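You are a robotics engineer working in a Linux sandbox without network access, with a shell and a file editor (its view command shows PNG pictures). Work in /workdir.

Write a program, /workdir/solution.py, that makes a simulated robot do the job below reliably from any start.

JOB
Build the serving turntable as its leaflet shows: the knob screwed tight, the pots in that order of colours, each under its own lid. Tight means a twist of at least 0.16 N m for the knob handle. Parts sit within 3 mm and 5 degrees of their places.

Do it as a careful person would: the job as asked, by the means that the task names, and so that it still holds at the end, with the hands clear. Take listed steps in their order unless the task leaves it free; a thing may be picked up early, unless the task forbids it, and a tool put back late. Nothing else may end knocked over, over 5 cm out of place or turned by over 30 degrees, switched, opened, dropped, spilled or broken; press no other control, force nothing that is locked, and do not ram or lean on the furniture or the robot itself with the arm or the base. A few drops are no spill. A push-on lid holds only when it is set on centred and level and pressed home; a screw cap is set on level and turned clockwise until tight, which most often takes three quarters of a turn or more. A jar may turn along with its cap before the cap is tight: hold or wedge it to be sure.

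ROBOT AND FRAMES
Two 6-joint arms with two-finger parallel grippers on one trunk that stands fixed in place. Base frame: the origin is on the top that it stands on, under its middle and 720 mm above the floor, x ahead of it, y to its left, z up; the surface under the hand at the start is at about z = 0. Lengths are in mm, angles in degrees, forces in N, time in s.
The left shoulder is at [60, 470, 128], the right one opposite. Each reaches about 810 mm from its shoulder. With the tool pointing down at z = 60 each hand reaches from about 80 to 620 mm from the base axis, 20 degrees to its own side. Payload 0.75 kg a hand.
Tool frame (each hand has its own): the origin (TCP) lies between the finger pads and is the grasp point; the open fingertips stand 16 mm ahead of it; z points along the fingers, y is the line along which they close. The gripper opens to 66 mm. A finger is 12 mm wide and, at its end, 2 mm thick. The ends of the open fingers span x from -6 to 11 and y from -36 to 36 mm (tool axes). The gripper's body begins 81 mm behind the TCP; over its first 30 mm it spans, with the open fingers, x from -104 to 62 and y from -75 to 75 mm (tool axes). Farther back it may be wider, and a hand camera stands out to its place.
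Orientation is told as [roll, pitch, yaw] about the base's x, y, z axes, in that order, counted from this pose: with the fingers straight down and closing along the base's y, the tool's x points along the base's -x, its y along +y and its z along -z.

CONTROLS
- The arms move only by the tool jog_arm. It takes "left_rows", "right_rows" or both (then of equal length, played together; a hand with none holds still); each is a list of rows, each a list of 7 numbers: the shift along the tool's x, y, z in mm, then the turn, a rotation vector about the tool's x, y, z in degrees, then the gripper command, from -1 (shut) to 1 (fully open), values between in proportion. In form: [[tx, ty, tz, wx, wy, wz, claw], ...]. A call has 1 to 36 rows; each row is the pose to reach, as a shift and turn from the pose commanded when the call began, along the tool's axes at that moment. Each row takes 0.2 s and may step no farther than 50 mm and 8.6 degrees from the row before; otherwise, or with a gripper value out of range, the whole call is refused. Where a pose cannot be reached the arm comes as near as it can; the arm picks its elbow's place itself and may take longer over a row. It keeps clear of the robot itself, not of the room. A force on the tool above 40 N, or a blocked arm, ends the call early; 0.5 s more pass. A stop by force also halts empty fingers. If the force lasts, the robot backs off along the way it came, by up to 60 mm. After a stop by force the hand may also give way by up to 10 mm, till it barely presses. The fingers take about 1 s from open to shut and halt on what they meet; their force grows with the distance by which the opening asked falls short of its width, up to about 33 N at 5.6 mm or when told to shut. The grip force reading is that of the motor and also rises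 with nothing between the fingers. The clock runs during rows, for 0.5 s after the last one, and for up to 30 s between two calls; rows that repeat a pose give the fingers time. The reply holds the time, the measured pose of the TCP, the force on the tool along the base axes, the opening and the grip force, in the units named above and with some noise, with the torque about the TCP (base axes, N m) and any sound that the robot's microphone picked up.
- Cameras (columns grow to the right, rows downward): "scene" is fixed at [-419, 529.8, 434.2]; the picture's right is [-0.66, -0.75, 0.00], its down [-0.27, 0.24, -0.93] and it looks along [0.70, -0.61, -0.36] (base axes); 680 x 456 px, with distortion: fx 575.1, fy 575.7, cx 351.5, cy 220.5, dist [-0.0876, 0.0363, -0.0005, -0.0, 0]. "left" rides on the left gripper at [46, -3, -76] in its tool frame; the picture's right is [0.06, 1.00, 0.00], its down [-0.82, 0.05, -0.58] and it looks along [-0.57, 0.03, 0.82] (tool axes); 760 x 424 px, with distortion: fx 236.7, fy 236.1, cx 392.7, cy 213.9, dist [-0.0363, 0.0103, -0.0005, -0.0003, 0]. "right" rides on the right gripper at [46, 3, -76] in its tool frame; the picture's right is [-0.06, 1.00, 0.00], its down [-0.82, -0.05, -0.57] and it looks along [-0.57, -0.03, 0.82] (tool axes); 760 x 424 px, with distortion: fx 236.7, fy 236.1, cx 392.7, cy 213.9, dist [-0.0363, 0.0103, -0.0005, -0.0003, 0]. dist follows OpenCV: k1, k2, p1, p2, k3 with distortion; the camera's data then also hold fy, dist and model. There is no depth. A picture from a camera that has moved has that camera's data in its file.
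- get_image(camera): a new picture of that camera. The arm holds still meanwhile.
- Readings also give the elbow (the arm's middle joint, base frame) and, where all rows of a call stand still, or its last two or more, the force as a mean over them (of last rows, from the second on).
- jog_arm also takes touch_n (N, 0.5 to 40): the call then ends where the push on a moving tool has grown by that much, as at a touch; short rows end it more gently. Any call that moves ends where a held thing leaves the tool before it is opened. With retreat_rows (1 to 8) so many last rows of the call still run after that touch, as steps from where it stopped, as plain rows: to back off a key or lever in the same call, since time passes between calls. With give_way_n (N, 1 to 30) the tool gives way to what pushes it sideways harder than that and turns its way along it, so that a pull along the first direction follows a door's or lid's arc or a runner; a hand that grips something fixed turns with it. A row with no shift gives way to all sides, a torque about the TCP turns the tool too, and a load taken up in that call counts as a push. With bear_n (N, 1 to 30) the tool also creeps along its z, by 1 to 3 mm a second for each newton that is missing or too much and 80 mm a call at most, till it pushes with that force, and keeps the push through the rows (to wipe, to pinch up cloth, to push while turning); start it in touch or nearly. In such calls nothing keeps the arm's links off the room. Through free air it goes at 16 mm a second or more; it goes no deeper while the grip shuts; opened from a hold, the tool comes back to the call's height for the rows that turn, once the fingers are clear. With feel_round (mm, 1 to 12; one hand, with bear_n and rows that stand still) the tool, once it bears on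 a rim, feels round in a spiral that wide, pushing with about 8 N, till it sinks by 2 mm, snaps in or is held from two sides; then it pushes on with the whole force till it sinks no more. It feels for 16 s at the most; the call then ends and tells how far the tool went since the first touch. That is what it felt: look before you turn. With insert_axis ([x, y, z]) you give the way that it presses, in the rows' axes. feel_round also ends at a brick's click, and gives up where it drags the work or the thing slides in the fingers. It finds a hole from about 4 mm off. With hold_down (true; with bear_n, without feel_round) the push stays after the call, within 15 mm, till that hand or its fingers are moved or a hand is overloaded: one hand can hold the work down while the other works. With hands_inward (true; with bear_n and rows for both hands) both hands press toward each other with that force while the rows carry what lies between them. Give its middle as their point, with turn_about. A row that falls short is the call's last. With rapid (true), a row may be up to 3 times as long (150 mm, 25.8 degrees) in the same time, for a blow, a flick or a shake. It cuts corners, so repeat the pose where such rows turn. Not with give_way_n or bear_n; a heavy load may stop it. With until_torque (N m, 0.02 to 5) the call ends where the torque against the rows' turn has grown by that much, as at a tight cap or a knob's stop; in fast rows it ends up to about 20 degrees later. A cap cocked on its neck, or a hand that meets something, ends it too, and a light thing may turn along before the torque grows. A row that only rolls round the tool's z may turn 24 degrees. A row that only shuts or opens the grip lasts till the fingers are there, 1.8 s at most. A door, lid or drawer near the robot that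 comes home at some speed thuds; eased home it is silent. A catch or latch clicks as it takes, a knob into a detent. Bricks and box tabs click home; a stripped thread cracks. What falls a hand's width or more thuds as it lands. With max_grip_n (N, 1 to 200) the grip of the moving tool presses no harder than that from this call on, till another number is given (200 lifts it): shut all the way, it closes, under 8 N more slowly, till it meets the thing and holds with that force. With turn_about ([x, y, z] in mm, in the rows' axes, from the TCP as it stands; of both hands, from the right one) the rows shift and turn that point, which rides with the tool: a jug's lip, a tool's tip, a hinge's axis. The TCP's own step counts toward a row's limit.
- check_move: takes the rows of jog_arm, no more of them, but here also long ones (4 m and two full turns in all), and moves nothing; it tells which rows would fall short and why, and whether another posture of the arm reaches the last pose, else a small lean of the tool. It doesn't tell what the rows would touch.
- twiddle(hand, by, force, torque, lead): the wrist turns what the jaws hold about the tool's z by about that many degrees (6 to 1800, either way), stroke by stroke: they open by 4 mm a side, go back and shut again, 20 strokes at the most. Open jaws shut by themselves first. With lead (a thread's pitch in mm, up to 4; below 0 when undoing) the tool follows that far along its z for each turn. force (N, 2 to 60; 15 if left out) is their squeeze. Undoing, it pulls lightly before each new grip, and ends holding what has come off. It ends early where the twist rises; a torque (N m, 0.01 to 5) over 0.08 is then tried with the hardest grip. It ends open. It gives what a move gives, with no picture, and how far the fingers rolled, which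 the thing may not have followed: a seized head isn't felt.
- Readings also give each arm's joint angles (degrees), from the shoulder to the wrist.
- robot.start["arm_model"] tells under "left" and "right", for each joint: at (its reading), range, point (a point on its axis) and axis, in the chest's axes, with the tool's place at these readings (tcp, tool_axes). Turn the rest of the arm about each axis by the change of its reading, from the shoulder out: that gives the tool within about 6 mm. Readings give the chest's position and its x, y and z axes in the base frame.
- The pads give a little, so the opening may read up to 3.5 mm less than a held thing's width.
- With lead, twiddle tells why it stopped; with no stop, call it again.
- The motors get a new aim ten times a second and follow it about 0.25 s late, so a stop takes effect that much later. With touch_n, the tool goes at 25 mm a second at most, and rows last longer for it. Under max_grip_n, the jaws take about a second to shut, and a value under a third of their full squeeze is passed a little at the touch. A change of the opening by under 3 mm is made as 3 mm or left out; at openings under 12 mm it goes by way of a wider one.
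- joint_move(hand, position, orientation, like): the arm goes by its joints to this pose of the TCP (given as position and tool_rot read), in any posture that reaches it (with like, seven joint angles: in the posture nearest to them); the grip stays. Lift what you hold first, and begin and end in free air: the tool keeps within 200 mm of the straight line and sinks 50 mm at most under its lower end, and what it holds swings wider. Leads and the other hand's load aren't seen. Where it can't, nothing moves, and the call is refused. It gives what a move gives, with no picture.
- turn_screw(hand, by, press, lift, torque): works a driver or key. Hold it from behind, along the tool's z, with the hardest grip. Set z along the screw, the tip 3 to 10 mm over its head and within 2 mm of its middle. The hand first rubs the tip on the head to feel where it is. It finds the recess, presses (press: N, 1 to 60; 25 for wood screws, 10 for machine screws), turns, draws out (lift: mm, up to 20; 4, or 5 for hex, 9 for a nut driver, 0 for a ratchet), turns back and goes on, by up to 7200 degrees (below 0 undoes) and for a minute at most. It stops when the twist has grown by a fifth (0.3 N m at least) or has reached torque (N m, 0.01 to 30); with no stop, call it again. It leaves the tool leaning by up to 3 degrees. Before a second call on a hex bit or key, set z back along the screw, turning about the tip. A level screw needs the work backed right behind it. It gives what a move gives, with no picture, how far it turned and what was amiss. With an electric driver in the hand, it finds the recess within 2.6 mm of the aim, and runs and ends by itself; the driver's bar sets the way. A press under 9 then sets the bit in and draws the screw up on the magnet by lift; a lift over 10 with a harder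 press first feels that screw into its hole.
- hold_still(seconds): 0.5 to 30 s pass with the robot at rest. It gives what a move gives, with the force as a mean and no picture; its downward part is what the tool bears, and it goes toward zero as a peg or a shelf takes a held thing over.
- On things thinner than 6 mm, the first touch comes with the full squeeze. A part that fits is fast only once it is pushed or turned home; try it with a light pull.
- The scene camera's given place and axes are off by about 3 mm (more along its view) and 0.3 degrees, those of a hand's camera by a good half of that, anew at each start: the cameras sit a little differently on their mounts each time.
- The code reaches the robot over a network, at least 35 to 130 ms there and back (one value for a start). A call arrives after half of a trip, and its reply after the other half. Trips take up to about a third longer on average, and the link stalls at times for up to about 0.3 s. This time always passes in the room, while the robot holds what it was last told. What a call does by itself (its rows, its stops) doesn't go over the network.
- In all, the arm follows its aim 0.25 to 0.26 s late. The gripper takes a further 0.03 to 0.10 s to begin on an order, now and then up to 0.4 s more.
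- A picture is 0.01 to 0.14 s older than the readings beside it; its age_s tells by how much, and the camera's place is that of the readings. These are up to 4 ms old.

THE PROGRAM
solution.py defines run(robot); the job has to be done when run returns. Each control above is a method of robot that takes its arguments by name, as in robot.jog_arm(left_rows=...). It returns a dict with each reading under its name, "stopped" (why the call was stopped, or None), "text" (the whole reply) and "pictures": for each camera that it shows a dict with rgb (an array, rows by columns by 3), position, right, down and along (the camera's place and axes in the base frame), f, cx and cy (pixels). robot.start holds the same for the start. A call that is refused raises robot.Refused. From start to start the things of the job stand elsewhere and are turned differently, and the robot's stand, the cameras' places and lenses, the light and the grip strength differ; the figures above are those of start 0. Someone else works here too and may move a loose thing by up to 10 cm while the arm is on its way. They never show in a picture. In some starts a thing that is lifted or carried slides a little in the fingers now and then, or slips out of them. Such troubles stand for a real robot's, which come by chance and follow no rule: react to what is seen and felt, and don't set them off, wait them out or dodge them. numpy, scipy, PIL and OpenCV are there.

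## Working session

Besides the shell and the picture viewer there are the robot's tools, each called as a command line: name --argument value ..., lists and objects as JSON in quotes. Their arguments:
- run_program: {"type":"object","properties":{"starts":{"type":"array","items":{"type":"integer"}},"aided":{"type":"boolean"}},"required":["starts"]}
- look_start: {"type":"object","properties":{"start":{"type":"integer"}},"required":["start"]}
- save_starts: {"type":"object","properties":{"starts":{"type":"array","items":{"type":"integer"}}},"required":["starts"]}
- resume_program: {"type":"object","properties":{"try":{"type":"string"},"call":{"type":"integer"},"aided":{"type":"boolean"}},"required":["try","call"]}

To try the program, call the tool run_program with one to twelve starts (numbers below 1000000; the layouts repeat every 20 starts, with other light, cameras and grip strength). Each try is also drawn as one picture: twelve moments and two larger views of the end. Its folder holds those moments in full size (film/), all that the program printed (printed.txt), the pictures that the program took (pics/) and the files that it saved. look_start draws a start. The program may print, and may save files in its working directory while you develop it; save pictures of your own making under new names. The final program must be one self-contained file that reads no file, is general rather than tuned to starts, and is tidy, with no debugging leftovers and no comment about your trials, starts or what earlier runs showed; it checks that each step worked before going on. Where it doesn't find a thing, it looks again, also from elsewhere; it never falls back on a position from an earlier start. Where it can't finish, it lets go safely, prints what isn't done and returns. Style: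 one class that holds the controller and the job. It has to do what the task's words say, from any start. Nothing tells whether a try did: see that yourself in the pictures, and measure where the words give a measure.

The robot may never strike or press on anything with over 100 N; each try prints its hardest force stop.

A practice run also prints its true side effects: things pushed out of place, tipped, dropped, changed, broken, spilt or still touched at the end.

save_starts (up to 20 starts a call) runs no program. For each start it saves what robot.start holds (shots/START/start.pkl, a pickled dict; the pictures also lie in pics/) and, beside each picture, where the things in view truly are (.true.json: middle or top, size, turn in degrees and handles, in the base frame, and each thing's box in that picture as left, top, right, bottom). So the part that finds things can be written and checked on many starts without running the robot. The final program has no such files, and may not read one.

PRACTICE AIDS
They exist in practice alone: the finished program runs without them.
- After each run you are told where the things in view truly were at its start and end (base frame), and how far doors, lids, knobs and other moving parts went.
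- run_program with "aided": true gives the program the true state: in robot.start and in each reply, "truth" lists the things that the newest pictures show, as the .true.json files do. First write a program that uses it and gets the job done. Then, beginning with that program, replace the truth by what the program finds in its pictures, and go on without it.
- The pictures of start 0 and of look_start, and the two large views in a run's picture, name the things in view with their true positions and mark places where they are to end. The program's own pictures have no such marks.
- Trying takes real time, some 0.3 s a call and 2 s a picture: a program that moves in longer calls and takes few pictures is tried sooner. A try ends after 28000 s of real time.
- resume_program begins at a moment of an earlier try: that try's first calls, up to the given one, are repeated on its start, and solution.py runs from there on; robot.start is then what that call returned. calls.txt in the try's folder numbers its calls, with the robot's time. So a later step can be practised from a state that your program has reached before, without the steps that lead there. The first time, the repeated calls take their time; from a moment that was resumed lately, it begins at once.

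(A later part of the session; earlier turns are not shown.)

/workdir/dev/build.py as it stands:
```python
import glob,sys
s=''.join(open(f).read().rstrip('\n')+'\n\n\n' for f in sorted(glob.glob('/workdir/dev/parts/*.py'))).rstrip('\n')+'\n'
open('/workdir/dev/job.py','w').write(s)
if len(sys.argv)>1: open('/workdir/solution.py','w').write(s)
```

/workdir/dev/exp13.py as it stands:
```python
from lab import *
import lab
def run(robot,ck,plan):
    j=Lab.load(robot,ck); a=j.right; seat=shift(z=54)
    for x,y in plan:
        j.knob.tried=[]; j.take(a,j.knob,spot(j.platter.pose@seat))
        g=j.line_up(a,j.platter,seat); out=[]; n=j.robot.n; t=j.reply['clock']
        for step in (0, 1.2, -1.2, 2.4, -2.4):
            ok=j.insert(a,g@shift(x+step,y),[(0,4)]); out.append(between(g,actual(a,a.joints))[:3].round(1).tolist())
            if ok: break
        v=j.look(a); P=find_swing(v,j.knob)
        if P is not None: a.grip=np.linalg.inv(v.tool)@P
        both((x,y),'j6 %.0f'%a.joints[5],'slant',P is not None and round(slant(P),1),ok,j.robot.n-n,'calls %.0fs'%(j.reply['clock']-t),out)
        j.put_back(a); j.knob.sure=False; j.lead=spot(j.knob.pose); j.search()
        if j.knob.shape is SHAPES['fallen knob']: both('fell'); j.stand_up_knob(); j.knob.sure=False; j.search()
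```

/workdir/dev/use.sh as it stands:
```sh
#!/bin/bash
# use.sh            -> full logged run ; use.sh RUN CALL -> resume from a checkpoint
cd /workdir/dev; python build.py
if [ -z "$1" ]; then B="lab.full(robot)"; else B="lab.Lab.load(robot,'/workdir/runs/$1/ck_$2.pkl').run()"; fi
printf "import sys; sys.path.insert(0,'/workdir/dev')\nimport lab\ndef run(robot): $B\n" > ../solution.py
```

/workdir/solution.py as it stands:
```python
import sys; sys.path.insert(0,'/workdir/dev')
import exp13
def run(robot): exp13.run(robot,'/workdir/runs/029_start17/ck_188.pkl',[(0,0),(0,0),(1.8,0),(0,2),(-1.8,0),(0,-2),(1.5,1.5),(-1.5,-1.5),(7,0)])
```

```bash
cd /workdir/dev && cat parts/f_job.py
```

```text
# ---------------------------------------------------------------- the job

# Hand poses (x, y, z, heading) of the left arm, mirrored for the right one, that together overlook its half.
LOOKOUTS = [(270, 70, 230, -20), (410, 240, 230, 0), (280, 300, 240, 0), (140, 210, 270, 0), (170, 100, 220, -30),
            (230, 430, 260, 0), (390, 400, 220, 0), (370, 130, 210, -10), (170, 300, 160, -20), (340, 330, 160, -20)]
PARK = (270, 390, 230, -10)
# Hand poses (distance from the base's axis, z, lean, roll) from which an arm is calibrated.
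CHECKS = [(80, 185, 15, 0), (85, 170, 15, 45), (85, 170, 15, -45), (125, 140, 30, 0), (110, 130, 0, 0)]
# The knob's thread, the knob's place in a hand that turns it, and the last joint's angles at the ends of a stroke.
THREAD = 9.0
TURNING_GRIP = np.linalg.inv(shift(z=51) @ attitude(0))
STROKE = (-160, 135)
# How far a hand may lean when it stands the fallen knob up.
RIGHTING_LEANS = (50, -40, 60, -50, -30)
# The torque reading in N m at which the knob is tight: the 0.16 that is asked for, and the wrist's own friction.
TIGHT = 0.235
# The distance from the shoulder within which pots and lids are set with ease.
NEAR = 540


def station(arm, x, y, z, heading):
    return within_reach(arm, shift(x, arm.side * y, z) @ attitude(arm.side * heading))


def hover_rise(thing):
    """How far above its grasp a hand has to be for its fingertips to clear a thing and its neighbours."""
    grasp = GRASPS[thing.kind]
    return max(thing.shape.top + 12, 55 - thing.rest[2, 3]) - grasp.height + TIP - grasp.pad[2]


def headroom(grasp):
    """How far above its seat a part begins to be lowered straight down."""
    return grasp.entry + min(30, grasp.hover)


def rise(arm, pose):
    return actual(arm, arm.joints)[2, 3] - pose[2, 3]


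def grips(arm, thing):
    return abs(arm.width - GRASPS[thing.kind].width + 1) < 4


def check_hold(arm):
    if arm.held and not grips(arm, arm.held):
        raise Setback(f'the {arm.held.name} has slipped out')


def with_grip(arm, rows):
    return {arm.name + '_rows': np.c_[rows, np.full(len(rows), 2 * arm.opening / OPEN - 1)].tolist()}


def falls_short(reply):
    return 'short' in reply['text'] or 'out of reach' in reply['text']


def loose(things):
    return [thing for thing in things if not thing.placed]


def levelled(thing, pose):
    if thing.kind == 'leaflet':
        return shift(*pose[:2, 3]) @ thing.rest
    return shift(*pose[:2, 3]) @ thing.rest @ turn(z=bearing(pose[:3, 0]))


def likely(result):
    return result.seen > 0.45 and result.likeness > LEAST_LIKENESS.get(result.colour, 0)


def convincing(result, support=0.57):
    return likely(result) and result.support > support and np.linalg.norm(spot(result.relative)) < 480


def plainly_shown(view, thing):
    """Whether a picture has to show a thing well if it stands where it did."""
    sight_line = spot(view.pose) - spot(thing.pose)
    return np.linalg.norm(sight_line) < min(330, 1.4 * sight_line[2]) \
        and show(view, thing.shape.edges, thing.pose)[3].mean() > 0.85


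class Unfinished(Exception):
    """The job can't go on."""


class Setback(Exception):
    """A step has to be begun again."""


class TurntableJob:
    def __init__(self, robot):
        self.robot = robot
        self.left, self.right = self.arms = [make_arm(robot.start, name) for name in ('left', 'right')]
        self.leaflet = make_thing('leaflet', 'printed brown')
        self.base = make_thing('base', 'dark brown')
        self.balls = [make_thing('ball', 'steel', BALL_BLOCK) for _ in RINGS]
        self.platter = make_thing('platter', 'brown')
        self.knob = make_thing('knob', 'walnut')
        self.pots = {colour: make_thing('pot', colour) for colour in POT_COLOURS}
        self.lids = {colour: make_thing('lid', colour) for colour in POT_COLOURS}
        self.parts = [self.platter, *self.pots.values(), *self.lids.values(), self.knob, *self.balls]
        self.things = [self.base, self.leaflet, *self.parts]
        self.order, self.holes, self.lead, self.thread = None, None, None, THREAD
        self.calibrated = self.tight = False
        self.sightings, self.stays = [], []
        self.reply = None
        self.read(robot.start)

    # ------------------------------------------------------------ moving

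    def read(self, reply):
        self.reply = reply
        for arm in self.arms:
            joints = np.array(reply[arm.name + '_joint angles'])[JOINTS]
            arm.joints = solve(reported, arm, read_pose(reply, arm.name), joints)
            arm.width = reply[arm.name + '_grip_width']

    def sync(self, arm):
        """Makes the pose from which rows are counted a known one again: the one that holds the arm where it is."""
        aim = arm.joints + arm.lag.mean(0) * leverage(arm, arm.joints)
        pose = reported(arm, aim)
        angles = Rotation.from_matrix((pose @ FINGERS_DOWN)[:3, :3]).as_euler('xyz', degrees=True)
        arm.aim = arm.joints
        self.read(self.robot.joint_move(hand=arm.name, position=spot(pose).tolist(), orientation=angles.tolist(),
                                        like=np.insert(arm.joints, 2, 0).tolist()))
        arm.aim = aim

    def send(self, arm, rows, aim, **options):
        """Plays rows that end at an aim for the joints, and tells whether all of them ran."""
        self.read(self.robot.jog_arm(**with_grip(arm, rows), **options))
        arm.aim = aim
        if self.reply['stopped'] or falls_short(self.reply):
            self.sync(arm)
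            return False
        return True

    def play(self, arm, aims, **options):
        """Sends aims for the joints as rows, and tells whether all of them ran."""
        steps = [arm.aim]
        for aim in aims:
            way = between(*reported(arm, np.array([steps[-1], aim])))
            count = 1 + int(max(np.linalg.norm(way[:3]) / 45, np.linalg.norm(way[3:]) / 8))
            steps.extend(np.linspace(steps[-1], aim, count + 1)[1:])
        chunks = [np.array(steps[first:first + 36]) for first in range(1, len(steps), 36)]
        return all(self.send(arm, between(reported(arm, arm.aim), reported(arm, chunk)), chunk[-1], **options)
                   for chunk in chunks)

    def roll(self, arm, angle, pace, **options):
        """Turns the last joint alone to an angle, and tells whether it got there."""
        way = angle - arm.aim[5]
        turns = [*np.linspace(0, way, int(abs(way) / pace) + 2)[1:], way, way]
        return self.send(arm, np.outer(turns, np.eye(6)[5]), np.append(arm.aim[:5], angle), **options)

    def drive(self, arm, poses, learn=0.4, **options):
        """Takes the tool through true poses, aiming each joint past them by as much as it has been trailing."""
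        start = goal = turned = arm.joints
        aims = []
        for pose in poses:
            goal = solve(actual, arm, pose, goal)
            moving = np.abs(goal - turned) > 0.03
            arm.sense, turned = np.where(moving, goal > turned, arm.sense), np.where(moving, goal, turned)
            aims.append(goal + arm.lag[arm.sense, range(6)] * leverage(arm, goal))
        arm.parked = False
        if not self.play(arm, aims + aims[-1:], **options):
            return False
        miss = np.clip((goal - arm.joints) / leverage(arm, goal), -0.8, 0.8)
        arm.lag[arm.sense, range(6)] += learn * miss * (np.abs(goal - start) > 0.03)
        return True

    def move(self, arm, goal, pace=10, **options):
        return self.drive(arm, line(actual(arm, arm.joints), goal, pace), **options)

    def press(self, arm, depth):
        """Aims the tool below what it rests on; the soft joints turn each millimetre into about a newton."""
        self.move(arm, shift(z=-depth) @ actual(arm, arm.joints), learn=0)

    def permitted(self, arm, poses):
        """Whether the robot, which keeps its hands off its own body, would let one pass through these true poses."""
        joints, aims = arm.joints, []
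        for pose in poses:
            joints = solve(actual, arm, pose, joints)
            aims.append(joints + arm.lag.mean(0) * leverage(arm, joints))
        rows = between(reported(arm, arm.aim), reported(arm, np.array(aims)))
        return not falls_short(self.robot.check_move(**with_grip(arm, rows[::-1 - len(rows) // 37][::-1])))

    def travel(self, arm, goals, depth=0.0):
        other = self.arms[arm is self.left]
        if not other.parked and not other.held:
            self.park(other)
        return self.go(arm, goals, depth)

    def go(self, arm, goals, depth=0.0):
        """Goes to the first of the goals to which, and down to a depth below which, the way is clear; returns it."""
        if not arm.held:
            arm.lag = (arm.lag + LAG) / 2
        for goal in islice(goals, 70):
            poses = route(arm, goal, self.obstacles())
            below = moved(goal, grid(4, 4)[::2] - (0, 0, depth)) if depth else []
            if poses and self.permitted(arm, [*poses, *below]):
                if not self.drive(arm, poses):
                    check_hold(arm)
                    raise Setback(f'the {arm.name} hand was stopped on its way')
                return goal
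        raise Setback(f'the {arm.name} hand finds no clear way')

    def park(self, arm):
        self.go(arm, [station(arm, *PARK)])
        arm.parked = True

    def settle(self, arm, goal, tolerance=0.35):
        """Nudges the tool until it stands over a goal, leaving alone what is already near enough."""
        for _ in range(6):
            now, aim = actual(arm, arm.joints), goal.copy()
            if np.linalg.norm(between(now, goal)[3:]) < 0.7:
                aim[:3, :3] = now[:3, :3]
            if abs(now[2, 3] - goal[2, 3]) < max(1.2, tolerance):
                aim[2, 3] = now[2, 3]
            if np.abs(between(now, aim)).max() < tolerance:
                break
            self.move(arm, aim, learn=0.3)

    def set_opening(self, arm, opening, width=None):
        """Moves the fingers, and gives them more time if they haven't come to the width that is expected."""
        arm.opening = opening
        for _ in range(2):
            self.play(arm, [arm.aim])
            if abs(arm.width - (width or opening)) < 3:
                return

    # ------------------------------------------------------------ seeing

    def obstacles(self, target=None):
        left_out = [target, *(arm.held for arm in self.arms)]
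        return [thing for thing in self.things if thing.pose is not None and all(thing is not one for one in left_out)]

    def look(self, arm):
        picture = self.robot.get_image(camera=arm.name)['pictures'][arm.name]
        arm.joints = solve(reported, arm, camera_pose(picture) @ np.linalg.inv(arm.given_mount), arm.joints)
        view = make_view(picture, None)
        view.arm, view.joints, view.width = arm, arm.joints, arm.width
        self.orient(view)
        arm.table = view.table = table_shade(view, arm.table)
        return view

    def orient(self, view):
        view.tool = actual(view.arm, view.joints)
        view.pose = view.tool @ true_mount(view.arm)
        for arm in self.arms:
            if arm.held:
                arm.held.pose = actual(arm, arm.joints) @ arm.grip

    def measure(self, view, thing, span, spread=(50, 50, 1.5, .3, .3, 20), others=()):
        expected = shift(*view.pose[:2, 3]) @ thing.rest @ turn(z=thing.yaw) if thing.pose is None else thing.pose
        if thing.kind in ('ball', 'knob'):
            spread = (50, 50, .3, .3, .3, 20)
        if thing is self.platter and self.order:
            thing.shape = platter_shape([self.pots[colour].placed * (POT_SEAT + 42 + 2 * self.lids[colour].placed)
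                                         for colour in self.order])
        cover_up(view, [other for other in self.things if other.pose is not None], thing)
        shapes = [SHAPES['knob'], SHAPES['fallen knob']] if thing is self.knob else [thing.shape]
        results = [find(view, shape, thing.colour, expected, span, spread, others) for shape in shapes]
        return max(filter(None, results), key=lambda result: result.support * min(result.seen, 0.8), default=None)

    def sight(self, view, thing, span=12):
        """Looks for a thing near where it was, and notes where it is; a far view doesn't overrule what is known."""
        result = self.measure(view, thing, span)
        if result:
            if thing.kind in ('base', 'platter', 'pot', 'lid') and not thing.placed and convincing(result, 0.65):
                if thing.stay is not None and apart(result.pose, self.stays[thing.stay]) > 7:
                    thing.stay = None
                self.record(view, thing, result)
            if not thing.sure or np.linalg.norm(spot(result.relative)) < 300:
                thing.shape = result.shape
                self.put(thing, view.pose @ result.relative)
        return result

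    def record(self, view, thing, result):
        """Adds a sighting of a thing that stands level at a known height to the calibration."""
        if thing.stay is None:
            thing.stay = len(self.stays)
            self.stays.append(levelled(thing, result.pose))
        result.hand, result.stay, result.joints = int(view.arm is self.right), thing.stay, view.joints
        self.sightings.append(result)
        misses = calibrate(self.arms, self.sightings, self.stays)
        self.orient(view)
        return misses

    def put(self, thing, pose):
        """Notes where a thing is; what sits on it goes along."""
        thing.pose = levelled(thing, pose)
        thing.yaw = bearing(pose[:3, 0]) * (thing is not self.leaflet)
        for other in self.things:
            if other.host is thing:
                self.put(other, thing.pose @ other.seat)

    def calibrate_arm(self, arm):
        """Finds the errors of an arm's readings from pictures of the base in several postures."""
        base, rough = self.base, (50, 50, 8, 3, 3, 20)
        for lookout in [LOOKOUTS[0], *LOOKOUTS]:
            self.travel(arm, [shift(z=max(0, 220 - lookout[2])) @ station(arm, *lookout)])
            view, base.stay, count, pictures = self.look(arm), None, len(self.sightings), []
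            result = self.measure(view, base, 300, rough)
            if result is None:
                continue
            for check in [None, *CHECKS]:
                if check:
                    distance, height, lean, roll = check
                    heading = bearing(spot(base.pose) - arm.shoulder)
                    pose = shift(*base.pose[:2, 3], height) @ turn(z=heading) @ shift(x=-distance) @ attitude(0, lean)
                    self.travel(arm, [within_reach(arm, pose @ turn(z=share * roll)) for share in (1, 0.5, 0)])
                    view = self.look(arm)
                    result = self.measure(view, base, 45, rough)
                pictures.append(view.picture)
                if result:
                    misses = self.record(view, base, result)
                    self.put(base, self.stays[base.stay])
            if len(self.sightings) - count > 4 and misses[count:].max() < 12:
< truncated lines 318-548 >
...y=lambda pose: apart(pose, self.base.pose))

        ways = holds(arm, point, arm.grip, grasp.opening, headroom(grasp), self.obstacles(), roll=roll)
        return heading_of(self.travel(arm, (hover(tool) for _, tool in ways)))

    def line_up(self, arm, host, seat):
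        """Brings the held part over a seat of a host, measures both, and tells the tool's pose with the part home."""
        grasp = GRASPS[arm.held.kind]
        heading = self.bring(arm, spot(host.pose @ seat), grasp.aside, grasp.roll)
        check_hold(arm)
        view = self.look(arm)
        if grasp.slack:
            self.measure_grip(view)
        if arm.held is not self.platter:
            self.locate(view, host)
        goal = tool_for(spot(host.pose @ seat), heading, arm.grip)
        above, over = shift(z=grasp.entry + 5) @ goal, shift(z=headroom(grasp)) @ goal
        if not self.drive(arm, [*line(actual(arm, arm.joints), over, 12), *line(over, above, 6)]):
            raise Setback(f'the {arm.held.name} was stopped above its seat')
        return goal

    def insert(self, arm, goal, spirals):
        """Lowers the held part from just above, rubs it round in spirals where it catches; tells if it is in."""
        grasp = GRASPS[arm.held.kind]
        self.settle(arm, shift(z=grasp.entry + 5) @ goal, grasp.aim)
        check_hold(arm)
        for aim, passed in grasp.stages:
            pressed = shift(z=aim) @ goal
            self.move(arm, pressed, 4, learn=0)
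            for size in spirals:
                if grips(arm, arm.held) and rise(arm, goal) > passed:
                    self.drive(arm, spiral(pressed, size), learn=0)
            check_hold(arm)
            if rise(arm, goal) > passed:
                return False
        return True

    def set_in(self, arm, host, seat):
        """Sets the held part in a seat of a host and keeps hold of it."""
        if not any(self.insert(arm, self.line_up(arm, host, seat), (2.4, 3.6)) for _ in range(3)):
            raise Setback(f'the {arm.held.name} does not go in')

    def let_go(self, arm, thing):
        """Opens the fingers and lifts them clear of a thing."""
        self.set_opening(arm, GRASPS[thing.kind].opening)
        if arm.held:
            arm.held, arm.lag = None, arm.free_lag
        self.move(arm, within_reach(arm, shift(z=hover_rise(thing)) @ actual(arm, arm.joints)), 8)

    def leave(self, arm, host, seat):
        """Leaves the held part in its seat."""
        thing = arm.held
        thing.placed, thing.host, thing.seat, thing.tried = True, host, seat, []
        thing.rest = shift(z=(host.pose @ seat)[2, 3])
        self.put(thing, host.pose @ seat)
        self.let_go(arm, thing)

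    def put_back(self, arm):
        """Sets the held part down where it was taken from."""
        thing, point = arm.held, spot(arm.held.origin)
        goal = tool_for(point, self.bring(arm, point), arm.grip)
        self.move(arm, shift(z=8) @ goal, 8)
        self.settle(arm, shift(z=6) @ goal, 1.2)
        self.move(arm, goal, 3, learn=0)
        self.let_go(arm, thing)
        thing.pose = thing.origin

    def free_hands(self):
        """After a setback: puts back what is held, and lifts the open hands. What was handled is to be found again."""
        for arm in self.arms:
            thing = arm.held
            if thing:
                thing.sure, self.lead = False, spot(thing.origin)
                if grips(arm, thing):
                    self.put_back(arm)
                    continue
                self.lead = spot(actual(arm, arm.joints) @ arm.grip) * (1, 1, 0)
                thing.pose, arm.held, arm.lag = None, None, arm.free_lag
            if not arm.parked:
                if arm.opening == 0:
                    self.set_opening(arm, min(OPEN, max(arm.width + 14, 36)))
                tool = actual(arm, arm.joints)
                self.move(arm, within_reach(arm, shift(z=np.clip(170 - tool[2, 3], 0, 50)) @ tool))

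    # ------------------------------------------------------------ the leaflet's steps

    def set_ball(self):
        """Sets a ball in the free ring that is farthest from the balls' side."""
        seat = max(self.free_rings(), key=lambda seat: apart(self.base.pose @ seat, shift(*self.left.shoulder)))
        point = spot(self.base.pose @ seat)
        ball, arm = min(product(loose(self.balls), self.arms), key=lambda choice: self.effort(
            choice[1], choice[0], point) + choice[0].pose[1, 3] / 100 + (choice[1] is self.right))
        self.take(arm, ball, point)
        self.set_in(arm, self.base, seat)
        self.leave(arm, self.base, seat)
        self.confirm(arm, [ball])

    def free_rings(self):
        seats = [shift(*ring, BALL_SEAT) for ring in RINGS]
        return [seat for seat in seats if all(apart(seat, ball.seat) > 1 for ball in self.balls if ball.placed)]

    def set_platter(self):
        seat = shift(z=PLATTER_SEAT)
        arm = min(self.arms, key=lambda arm: self.effort(arm, self.platter, spot(self.base.pose @ seat)))
        self.locate(self.look_over(spot(self.base.pose), arm), self.base)
        self.confirm(arm, self.balls)
        self.take(arm, self.platter, spot(self.base.pose @ seat))
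        self.set_in(arm, self.base, seat)
        pose = actual(arm, arm.joints) @ arm.grip
        # From now on the platter hides the base, which is therefore reckoned from it.
        self.base.host, self.base.seat = self.platter, np.linalg.inv(seat)
        self.platter.placed, self.platter.rest = True, seat
        self.put(self.platter, pose)
        self.let_go(arm, self.platter)
        self.locate(self.look(arm), self.platter)

    def shortfall(self):
        """How far the spindle stands beyond the reach of the right hand pointing straight down."""
        pose = self.platter.pose @ shift(z=KNOB_SEAT + THREAD + hover_rise(self.knob) - 4) @ np.linalg.inv(TURNING_GRIP)
        return apart(pose, within_reach(self.right, pose))

    def draw_near(self):
        """Slides the turntable by its hub to where the knob can be turned with the wrist alone."""
        arm, platter = self.right, self.platter
        way = shift(*polar(self.shortfall() + 8, bearing(arm.shoulder - spot(platter.pose))))
        self.approach(arm, platter, spot(way @ platter.pose))
        self.shut(arm, platter)
        start = actual(arm, arm.joints)
        self.move(arm, way @ start, 3, learn=0)
        self.put(platter, actual(arm, arm.joints) @ np.linalg.inv(start) @ platter.pose)
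        self.sync(arm)
        self.let_go(arm, platter)
        self.locate(self.look(arm), platter)

    def stand_up_knob(self):
        """Takes the fallen knob with the hand leaning one way, and sets it on its foot by leaning the other way."""
        knob, opening = self.knob, GRASPS['knob'].opening
        view = self.look_over(spot(knob.pose))
        self.locate(view, knob)
        if knob.shape is SHAPES['knob']:
            return
        arm, pose, others = view.arm, knob.pose @ ON_ITS_SIDE, self.obstacles(knob)
        tools = [pose @ shift(z=41) @ attitude(180 * (lean > 0), lean) @ shift(-3.7, 0, -8) for lean in RIGHTING_LEANS]
        tools = [tool for tool in tools if room(tool, opening, others) > -3
                 and any(holds(arm, spot(knob.pose), np.linalg.inv(tool) @ pose, opening, 15, others))]
        arm.opening = opening
        self.descend(arm, knob, shift(z=-45) @ self.travel(arm, [shift(z=45) @ tool for tool in tools], 45), 45)
        knob.shape = SHAPES['knob']
        self.lift(arm, knob, pose)
        self.put_back(arm)

    def start_knob(self):
        """Stands the knob on the end of the spindle.

        It swings easily about the pads, so it is rubbed only the way the fingers close, and lifted to step across.
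        """
        arm, seat = self.right, shift(z=KNOB_SEAT + THREAD)
        self.take(arm, self.knob, spot(self.platter.pose @ seat))
        goal = self.line_up(arm, self.platter, seat)
        went_on = any(self.insert(arm, goal @ shift(x=step), [(0, 4)]) for step in (0, 1.2, -1.2, 2.4, -2.4))
        view = self.look(arm)
        pose = find_swing(view, self.knob)
        if pose is not None:
            arm.grip = np.linalg.inv(view.tool) @ pose
        if not went_on or pose is None or slant(pose) > 6:
            raise Setback('the knob does not stand on the spindle')
        self.sync(arm)
        self.leave(arm, self.platter, seat)
        self.confirm(arm, [self.knob])

    def tighten_knob(self):
        """Screws the knob down stroke by stroke, till the wrist feels the twist that is asked for and some more."""
        arm, knob, push = self.right, self.knob, 6
        self.approach(arm, knob, spot(knob.pose))
        for _ in range(14):
            self.roll(arm, STROKE[0], 22)
            view = self.look(arm)
            self.locate(view, knob)
            self.seated(view, knob)
            self.settle(arm, tool_for(spot(knob.pose), heading_of(actual(arm, arm.joints)), TURNING_GRIP), 0.7)
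            self.shut(arm, knob)
            self.press(arm, 6)
            free = self.roll(arm, STROKE[1], 12, until_torque=0.12)
            if not grips(arm, knob):
                raise Setback('the fingers have slipped off the knob')
            if not free:
                self.press(arm, push)
                twist, push = np.median([self.twist(arm) for _ in range(3)]), min(push + 4, 16)
                self.sync(arm)
                if twist > TIGHT:
                    break
            self.set_opening(arm, GRASPS['knob'].opening)
        else:
            raise Setback('the knob does not get tight')
        self.let_go(arm, knob)
        self.confirm(arm, [knob])
        if self.thread > 3:
            raise Setback('the knob is not down on the hub')
        self.tight = True

    def twist(self, arm):
        self.roll(arm, min(arm.aim[5] + 10, 170), 2.5)
        return abs(self.reply[arm.name + '_ft_torque'][2])

    def fill(self, seats):
        """Sets one of the parts, each given with its host and seat; turns the platter if none of those is near."""
        arm = self.right
        poses = [host.pose @ seat for _, host, seat in seats]
        near = [apart(pose, shift(*arm.shoulder)) < NEAR for pose in poses]
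        if not any(near) and self.turn_platter(poses):
            return
        costs = [self.effort(arm, thing, spot(pose)) + 100 * (not close)
                 for (thing, _, _), pose, close in zip(seats, poses, near)]
        thing, host, seat = seats[np.argmin(costs)]
        self.take(arm, thing, spot(host.pose @ seat))
        self.set_in(arm, host, seat)
        self.leave(arm, host, seat)
        self.confirm(arm, [thing])

    def turn_platter(self, poses):
        """Turns the platter by one of its pots so as to bring the poses near, and tells whether there was a way."""
        arm = self.right

        def spin(angle):
            return self.platter.pose @ turn(z=angle) @ np.linalg.inv(self.platter.pose)

        def distances(poses):
            return apart(np.array(poses), shift(*arm.shoulder))

        choices = [(np.maximum(distances(spin(angle) @ poses) - (NEAR - 25), 0).clip(0, 40).sum() + abs(angle) / 30,
                    angle, pot) for angle in range(-150, 151, 6) for pot in self.pots.values() if pot.placed
                   and distances([spin(angle * share) @ pot.pose for share in (0, 0.5, 1)]).max() < NEAR + 10
                   and distances(spin(angle) @ poses).min() < NEAR - 10]
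        if not choices:
            return False
        _, angle, pot = min(choices, key=lambda choice: choice[0])
        self.approach(arm, pot, spot(pot.pose))
        self.shut(arm, pot)
        start, angle = actual(arm, arm.joints), np.clip(angle, arm.joints[5] - 145, arm.joints[5] + 145)
        self.drive(arm, [spin(angle * share) @ start for share in eased(abs(angle) / 5)], learn=0)
        self.put(self.platter, self.platter.pose @ turn(z=heading_of(actual(arm, arm.joints)) - heading_of(start)))
        self.let_go(arm, pot)
        self.confirm(arm, [self.lids[pot.colour] if self.lids[pot.colour].placed else pot])
        return True

    def step(self):
        """Does what comes next, and tells whether the job is done."""
        if not self.calibrated:
            self.calibrate_arms()
        self.search()
        if loose(self.balls):
            self.set_ball()
        elif not self.platter.placed:
            self.set_platter()
        elif not self.tight and self.shortfall() > 0:
            self.draw_near()
        elif self.knob.shape is SHAPES['fallen knob']:
            self.stand_up_knob()
        elif not self.knob.placed:
            self.start_knob()
        elif not self.tight:
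            self.tighten_knob()
        elif loose(self.pots.values()):
            self.fill([(pot, self.platter, shift(*WELLS[self.order.index(pot.colour)], POT_SEAT))
                       for pot in loose(self.pots.values())])
        elif loose(self.lids.values()):
            self.fill([(lid, self.pots[lid.colour], shift(z=LID_SEAT)) for lid in loose(self.lids.values())])
        else:
            self.confirm(self.right, list(self.lids.values()))
            return True
        return False

    def assemble(self):
        setbacks = 0
        for _ in range(90):
            try:
                if setbacks:
                    self.free_hands()
                if self.step():
                    return
                setbacks = 0
            except (Setback, self.robot.Refused) as setback:
                print(f'Setback: {setback}')
                setbacks += 1
                if setbacks > 7:
                    break
                if setbacks % 3 == 0:
                    for thing in loose(self.parts):
                        thing.sure = False
        raise Unfinished('there were too many setbacks')

    def withdraw(self):
        """Ends with both hands empty and clear of the work."""
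        for action in (self.free_hands, *(partial(self.retire, arm) for arm in self.arms)):
            try:
                action()
            except (Setback, self.robot.Refused) as setback:
                print(f'Setback: {setback}')

    def retire(self, arm):
        """Parks an arm; a part that could not be put back is first set down right where it is."""
        if arm.held:
            tool = actual(arm, arm.joints)
            self.move(arm, shift(z=-spot(tool @ arm.grip)[2]) @ tool, 5, touch_n=8)
            self.let_go(arm, arm.held)
        if not arm.parked:
            self.park(arm)

    def run(self):
        try:
            self.assemble()
            print('The turntable is built.')
        except Unfinished as reason:
            names = ', '.join(thing.name for thing in loose(self.parts)) or 'nothing'
            print(f'Not done, as {reason}. Not placed: {names}.', '' if self.tight else 'The knob is not tight.')
        self.withdraw()


def run(robot):
    TurntableJob(robot).run()
```

```bash
cd /workdir/dev && sed -n 316,550p parts/f_job.py
```

```text
                    self.put(base, self.stays[base.stay])
            if len(self.sightings) - count > 4 and misses[count:].max() < 12:
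                arm.mount = shift(*camera_offset(pictures, arm.given_mount)) @ arm.given_mount
                calibrate(self.arms, self.sightings, self.stays)
                return
            del self.sightings[count:]
            arm.errors = np.zeros_like(arm.errors)
        raise Unfinished('the base was not found')

    def calibrate_arms(self):
        for arm in self.arms:
            self.sync(arm)
        self.calibrate_arm(self.left)
        first = self.base.stay
        self.calibrate_arm(self.right)
        if apart(self.stays[first], self.stays[self.base.stay]) < 35:
            for sighting in self.sightings:
                sighting.stay = first
            self.base.stay = first
            calibrate(self.arms, self.sightings, self.stays)
        self.put(self.base, self.stays[self.base.stay])
        self.base.sure = self.calibrated = True

    def scan(self, view, focus, refuted):
        """Measures again what lies loose, and looks all over the picture for what is missing or has gone."""
        for thing in self.things:
            if thing.host or thing is self.leaflet and self.order:
                continue
            if thing.pose is not None:
                result = self.sight(view, thing)
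                if result and convincing(result):
                    thing.sure = True
                    if thing is self.leaflet:
                        self.order = read_colours(view, result)
                elif thing is focus or not result and plainly_shown(view, thing):
                    thing.pose, thing.sure, self.lead = None, False, spot(thing.pose)
            if not thing.sure:
                self.discover(view, thing, refuted)

    def discover(self, view, thing, refuted):
        """Looks all over a picture for a thing, at each height at which it may lie."""
        guess, rest, thing.pose = thing.pose, thing.rest, None
        others = [other for other in self.obstacles() if other.sure and not other.host]
        for height in (BALL_BLOCK, 0, BALL_SEAT) if thing.kind == 'ball' and self.holes else [self.floor(thing, None)]:
            thing.rest = rest if thing is self.leaflet else shift(z=height)
            result = self.measure(view, thing, 400, others=others)
            if result and likely(result) and self.floor(thing, result.pose) == height \
                    and (convincing(result) or guess is None and all(apart(result.pose, pose) > 25 for pose in refuted)):
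                thing.shape = result.shape
                return self.put(thing, result.pose)
        thing.pose, thing.rest = guess, rest

    def floor(self, thing, pose):
        """The height at which a thing rests if it lies at a place."""
        if thing.kind != 'ball':
            return PLATTER_SEAT * (thing is self.base.host)
        if self.holes is None or any(apart(pose, hole) < 9 for hole in self.holes):
            return BALL_BLOCK
        return BALL_SEAT * (self.base.pose is not None and apart(pose, self.base.pose) < 98)

    def overlook(self, point, arm=None, roll=0):
        """An arm, and poses in free air, the best first, from which its camera has a good view of a point."""
        arm = arm or min(self.arms, key=lambda arm: np.linalg.norm(point - arm.shoulder))
        above = shift(*point) @ shift(z=160) @ turn(z=bearing(point - arm.shoulder))
        poses = [within_reach(arm, above @ shift(x=-back) @ attitude(0, back / 6) @ turn(z=roll))
                 for back in (0, 60, -60, 120, 180)]
        return arm, sorted(poses, key=lambda pose: -min(15, room(pose, OPEN, self.obstacles())))

    def look_over(self, point, arm=None, roll=0):
        arm, poses = self.overlook(point, arm, roll)
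        arm.opening = OPEN
        self.travel(arm, poses)
        return self.look(arm)

    def search(self):
        """Looks from one lookout after the other, and closer at what is doubtful, till every part is found."""
        lookouts = [(arm, [station(arm, *lookout)]) for lookouts in (LOOKOUTS[:4], LOOKOUTS[4:])
                    for arm in (self.right, self.left) for lookout in lookouts]
        if self.holes and self.lead is not None:
            lookouts.sort(key=lambda lookout: apart(lookout[1][0], shift(*self.lead)))
            lookouts.insert(0, self.overlook(self.lead))
        refuted = []
        for count in range(60):
            wanted = [thing for thing in self.things if not thing.sure or thing is self.leaflet and not self.order]
            focus = next((thing for thing in wanted if thing.pose is not None), None)
            if not wanted:
                self.holes = self.holes or [ball.pose for ball in self.balls]
                return
            if focus and (self.holes or count >= 8):
                refuted.append(focus.pose)
                arm, poses = self.overlook(spot(focus.pose))
            elif lookouts:
                focus, (arm, poses) = None, lookouts.pop(0)
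            else:
                break
            arm.opening = OPEN
            try:
                self.travel(arm, poses)
            except Setback:
                pass
            self.scan(self.look(arm), focus, refuted)
        raise Unfinished('these were not found: ' + ', '.join(thing.name for thing in wanted))

    def locate(self, view, thing):
        """Measures where a thing is now, or the turntable that bears it; looks again from higher up if need be."""
        arm = view.arm
        if thing.kind == 'pot' and thing.placed and not self.lids[thing.colour].placed and self.sight(view, thing):
            return
        while thing.host:
            thing = thing.host
        if self.sight(view, thing):
            return
        start = actual(arm, arm.joints)
        self.move(arm, shift(z=15) @ start)
        self.move(arm, within_reach(arm, shift(z=70) @ start), 20)
        if not self.sight(self.look(arm), thing):
            thing.sure, self.lead = False, spot(thing.pose)
            raise Setback(f'the {thing.name} is not where it was')
        self.go(arm, [start])

    def seated(self, view, thing):
        """Whether a picture shows a placed part in its seat. For the knob it notes how far that is screwed down."""
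        if thing is not self.knob:
            result = self.measure(view, thing, 6, (5, 5, 4, 4, 4, 5))
            return bool(result) and apart(result.pose, thing.pose) < 6.5 and slant(result.pose) < 6 \
                and abs(result.pose[2, 3] - thing.pose[2, 3]) < 3
        cover_up(view, self.obstacles(), thing)
        result = find_along(view, thing, (-2 - self.thread, THREAD + 2 - self.thread), 0.4, 0.3)
        if result.seen < 0.45 or result.support < 0.45:
            return False
        self.set_thread(result.pose[2, 3] - PLATTER_SEAT - KNOB_SEAT)
        return True

    def set_thread(self, left):
        """Notes how much thread the knob has left to go."""
        self.thread = np.clip(left, 0, THREAD)
        self.knob.seat = shift(z=KNOB_SEAT + self.thread)
        self.knob.rest = shift(z=PLATTER_SEAT) @ self.knob.seat
        self.put(self.platter, self.platter.pose)

    def confirm(self, arm, things):
        """Checks from here, and then from elsewhere, that parts sit in their seats; those that don't are loose."""
        centre = spot(self.base.pose, (0, 0, 40 * self.platter.placed))
        for roll in (None, 0, 70, -70):
            view = self.look(arm) if roll is None else self.look_over(centre, arm, roll)
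            self.sight(view, self.base.host or self.base)
            things = [thing for thing in things if not self.seated(view, thing)]
            if not things:
                return
        for thing in things:
            thing.placed, thing.host, thing.sure, self.lead = False, None, False, spot(thing.pose)
        raise Setback('not in its seat: ' + ', '.join(thing.name for thing in things))

    # ------------------------------------------------------------ taking and setting down

    def ways(self, arm, thing, point):
        """Costs and poses, the best first, of a hand that takes a thing such that it can set it on a point."""
        grasp, others = GRASPS[thing.kind], self.obstacles(thing)

        def leaning(lean):
            grip = grip_for(thing.kind, lean)
            for setting, _ in islice(holds(arm, point, grip, grasp.opening, headroom(grasp), others), 1):
                for taking, tool in holds(arm, spot(thing.pose), grip, grasp.opening, hover_rise(thing), others,
                                          thing.tried):
                    yield taking + setting + abs(lean) / 8, tool

        return merge(*map(leaning, grasp.leans), key=lambda way: way[0])

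    def effort(self, arm, thing, point):
        return next(self.ways(arm, thing, point), [np.inf])[0]

    def approach(self, arm, thing, point):
        """Brings the open fingers round a thing, after a look from right above it."""
        arm.opening, height = GRASPS[thing.kind].opening, hover_rise(thing)
        for _ in range(3):
            planned = thing.pose
            hover = self.travel(arm, (shift(z=height) @ tool for _, tool in self.ways(arm, thing, point)), height)
            view = self.look(arm)
            self.locate(view, thing)
            for other in loose(self.parts):
                if other is not thing and apart(other.pose, thing.pose) < 130:
                    self.sight(view, other)
            goal = shift(z=-height) @ shift(*(spot(thing.pose) - spot(planned))) @ hover
            if apart(planned, thing.pose) < 6 and room(goal, arm.opening, self.obstacles(thing)) > -3:
                thing.tried.append(heading_of(goal))
                return self.descend(arm, thing, goal, height)
        raise Setback(f'the {thing.name} does not stay where it is seen')

    def descend(self, arm, thing, goal, height):
        above = shift(z=height - 8) @ goal
        if not self.drive(arm, [*line(actual(arm, arm.joints), above, 6), *line(above, goal, 9)]) \
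                or max(rise(arm, goal), apart(actual(arm, arm.joints), goal)) > 7:
            raise Setback(f'the hand did not get round the {thing.name}')
        self.settle(arm, goal, 0.9)

    def shut(self, arm, thing):
        self.set_opening(arm, 0.0, GRASPS[thing.kind].width - 1.5)
        if not grips(arm, thing):
            raise Setback(f'the {thing.name} was not gripped')

    def lift(self, arm, thing, pose):
        """Grips and lifts a thing that lies between the fingers at a pose."""
        arm.grip, arm.free_lag = np.linalg.inv(actual(arm, arm.joints)) @ pose, arm.lag.copy()
        arm.grip[1, 3] = 0
        arm.held, thing.origin, thing.stay = thing, thing.pose, None
        self.shut(arm, thing)
        self.move(arm, shift(z=12) @ actual(arm, arm.joints), 4)
        check_hold(arm)

    def take(self, arm, thing, point):
        self.approach(arm, thing, point)
        self.lift(arm, thing, thing.pose)

    def measure_grip(self, view):
        """Measures how the held part lies in the hand; where that isn't plain, it is worth a second grip."""
        arm, thing = view.arm, view.arm.held
        sink, slide, tilt = GRASPS[thing.kind].slack
        cover_up(view, [thing], thing)
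        result = find_along(view, thing, (-sink, 3), slide, tilt)
        if result.support > 0.45:
            arm.grip = np.linalg.inv(view.tool) @ result.pose
            self.orient(view)
        elif len(thing.tried) < 2:
            raise Setback(f'the {thing.name} has shifted in the fingers')
        return result

    def bring(self, arm, point, aside=0.0, roll=0):
        """Carries the held part to above a point, or outward of it, and tells the hand's heading there."""
        grasp = GRASPS[arm.held.kind]

        def hover(tool):
            return max((within_reach(arm, shift(z=grasp.entry + grasp.hover) @ tool @ shift(y=side))
                        for side in (aside, -aside)), key=lambda pose: apart(pose, self.base.pose))

        ways = holds(arm, point, arm.grip, grasp.opening, headroom(grasp), self.obstacles(), roll=roll)
```

```bash
cd /workdir/dev && ./use.sh && cat ../solution.py && cat lab.py
```

```text
import sys; sys.path.insert(0,'/workdir/dev')
import lab
def run(robot): lab.full(robot)
# development harness around the job: logging, overlays, checkpoints
import pickle,sys,time,traceback,copy,os
from job import *
import job
np.set_printoptions(precision=1,suppress=True,linewidth=220)
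LOG=[None]
def note(*a):
    if LOG[0] is None: LOG[0]=open('log.txt','w')
    print(*a,file=LOG[0],flush=True)
def both(*a): print(*a); note(*a)
class Counter:
    def __init__(s,robot,n=0): s.r=robot; s.n=n; s.start=robot.start; s.Refused=robot.Refused; s.last=None; s.truth={}
    def __getattr__(s,k):
        f=getattr(s.r,k)
        def g(**a):
            s.n+=1
            try: r=f(**a)
            except s.Refused as e: both(f'  [{s.n}] REFUSED',str(e)[:200]); raise
            s.last=r; t=r.get('text','')
            if k=='check_move':
                if 'short' in t: note(f'  [{s.n}] refused way',t[t.find('row'):][:110])
            elif r.get('stopped') or 'reach' in t or 'short' in t: (note if 'torque grew' in str(r.get('stopped')) or 'it sank' in str(r.get('stopped')) else both)(f'  [{s.n}] {k} STOP',(r.get('stopped') or t[max(0,t.find('short')-70):][:110]).replace('\n',' ')[:200])
            if any(w in t.lower() for w in('sound','heard','click','thud')): both(f'  [{s.n}] SOUND',[l[:150] for l in t.split('\n') if any(w in l.lower() for w in('sound','heard','click','thud'))])
            return r
        return g
def overlay(v,items):
    im=v.picture['rgb'][...,::-1].copy()
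    for edges,P,col in items:
        _,u,_,seen=show(v,edges,P)
        for x in u[seen].round().astype(int): im[min(max(x[1],0),423),min(max(x[0],0),759)]=col
    return im
def rs(r): return f'seen {r.seen:.2f} sup {r.support:.2f} like {r.likeness:.2f}'
class Lab(TurntableJob):
    verbose=True; until=None
    def log(s,*a): note(f'[{s.robot.n}|{s.reply["clock"]:.0f}s]',*a)
    def look(s,arm):
        v=super().look(arm); v.n=s.robot.n; p=dict(v.picture); p['rgb']=cv2.imencode('.png',p['rgb'])[1]
        pickle.dump(dict(picture=p,pose=v.pose,tool=v.tool,width=v.width,table=v.table,arm=arm.name,held=arm.held and arm.held.name,grip=arm.grip,things=[(t.kind,t.colour,t.pose,t.rest) for t in s.things]),open(f'v{v.n:04d}.pkl','wb'))
        s.log('look',arm.name,spot(v.tool)); return v
    def measure(s,view,thing,span,*a,**k):
        r=super().measure(view,thing,span,*a,**k)
        if r or span<100: s.log('  see' if span<100 else '  FIND',thing.name,'none' if r is None else 'FALLEN '*(r.shape is SHAPES['fallen knob'])+f'{spot(r.pose)} {rs(r)} tilt {slant(r.pose):.1f}'+(f' d={spot(r.pose)-spot(thing.pose)}' if thing.pose is not None else ''))
        return r
    def measure_grip(s,view):
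        g=view.arm.grip; r=super().measure_grip(view)
        if r: s.log('  grip',view.arm.held.name,f'{between(g,view.arm.grip)} sup {r.support:.2f} w {view.arm.width}' if r.support>.45 else f'sup {r.support:.2f} none')
        return r
    def set_thread(s,left):
        s.log('  thread %.1f'%left); super().set_thread(left)
    def state(s,arm,goal=None,tag=''):
        T=actual(arm,arm.joints); s.log(tag,'at',spot(T),'' if goal is None else f'err {spot(T)-spot(goal)} rot {between(goal,T)[3:]}','w',arm.width,'F',s.reply[arm.name+'_contact_force'],'T',s.reply[arm.name+'_ft_torque'])
    def shut(s,arm,thing):
        T=actual(arm,arm.joints); s.log('shut on',thing.name,'lean %.0f'%slant(T),'j6 %.0f'%arm.joints[5],'in tool',between(T,thing.pose@shift(z=GRASPS[thing.kind].height))[:3])
        try: super().shut(arm,thing)
        finally: s.log('  width',arm.width)
    def settle(s,arm,goal,*a):
        g=getattr(s,'goal',None); s.goal=None; super().settle(arm,goal,*a); s.goal=g
        if g is not None: s.state(arm,g,'insert '+arm.held.name)
    def insert(s,arm,goal,*a):
        s.goal=goal; ok=super().insert(arm,goal,*a); s.goal=None; s.log('  inserted',ok); return ok
    def drive(s,arm,poses,*a,**k):
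        ok=super().drive(arm,poses,*a,**k)
        if getattr(s,'goal',None) is not None: s.state(arm,s.goal,'    spiral' if len(poses)==33 else '    down')
        return ok
    def roll(s,arm,angle,pace,**k):
        ok=super().roll(arm,angle,pace,**k)
        if angle>-150: s.state(arm,None,f'  roll {ok} j6 {arm.joints[5]:.0f}')
        return ok
    def free_hands(s):
        s.goal=None; super().free_hands()
    def step(s):
        s.save(s.robot.n)
        if s.until and s.until(s): raise Unfinished('stop asked')
        try: return super().step()
        except Setback as e: s.log('SETBACK',e); print(f'[{s.robot.n}]',end=' '); raise
    def search(s):
        n=s.robot.n; super().search()
        if s.robot.n>n: s.log('searched in',s.robot.n-n,'calls'); s.summary()
    def save(s,tag):
        d={k:v for k,v in s.__dict__.items() if k not in('robot','reply','until')}
        pickle.dump((s.robot.n,d),open(f'ck_{tag}.pkl','wb')); note('=== STEP',s.robot.n,'placed',sum(t.placed for t in s.things),'real %.0f'%(time.time()-T0))
    @classmethod
    def load(cls,robot,path):
        n,d=pickle.load(open(path,'rb')); s=cls.__new__(cls); s.__dict__.update(d); s.robot=Counter(robot,n); s.reply=robot.start; s.parts=s.things[2:]
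        for t in s.things: t.shape=SHAPES['fallen knob' if t.shape.period==360 else t.kind]
        if 'left_position' in robot.start: s.read(robot.start)
        return s
    def summary(s):
        note('order',s.order); note('errors',s.left.errors,s.right.errors)
        note({t.name:None if t.pose is None else tuple(spot(t.pose)[:2].round().astype(int).tolist()) for t in s.things if t.kind!='ball'},[None if t.pose is None else tuple(spot(t.pose)[:2].round().astype(int).tolist()) for t in s.balls])
T0=time.time()
def full(robot): Lab(Counter(robot)).run()
```

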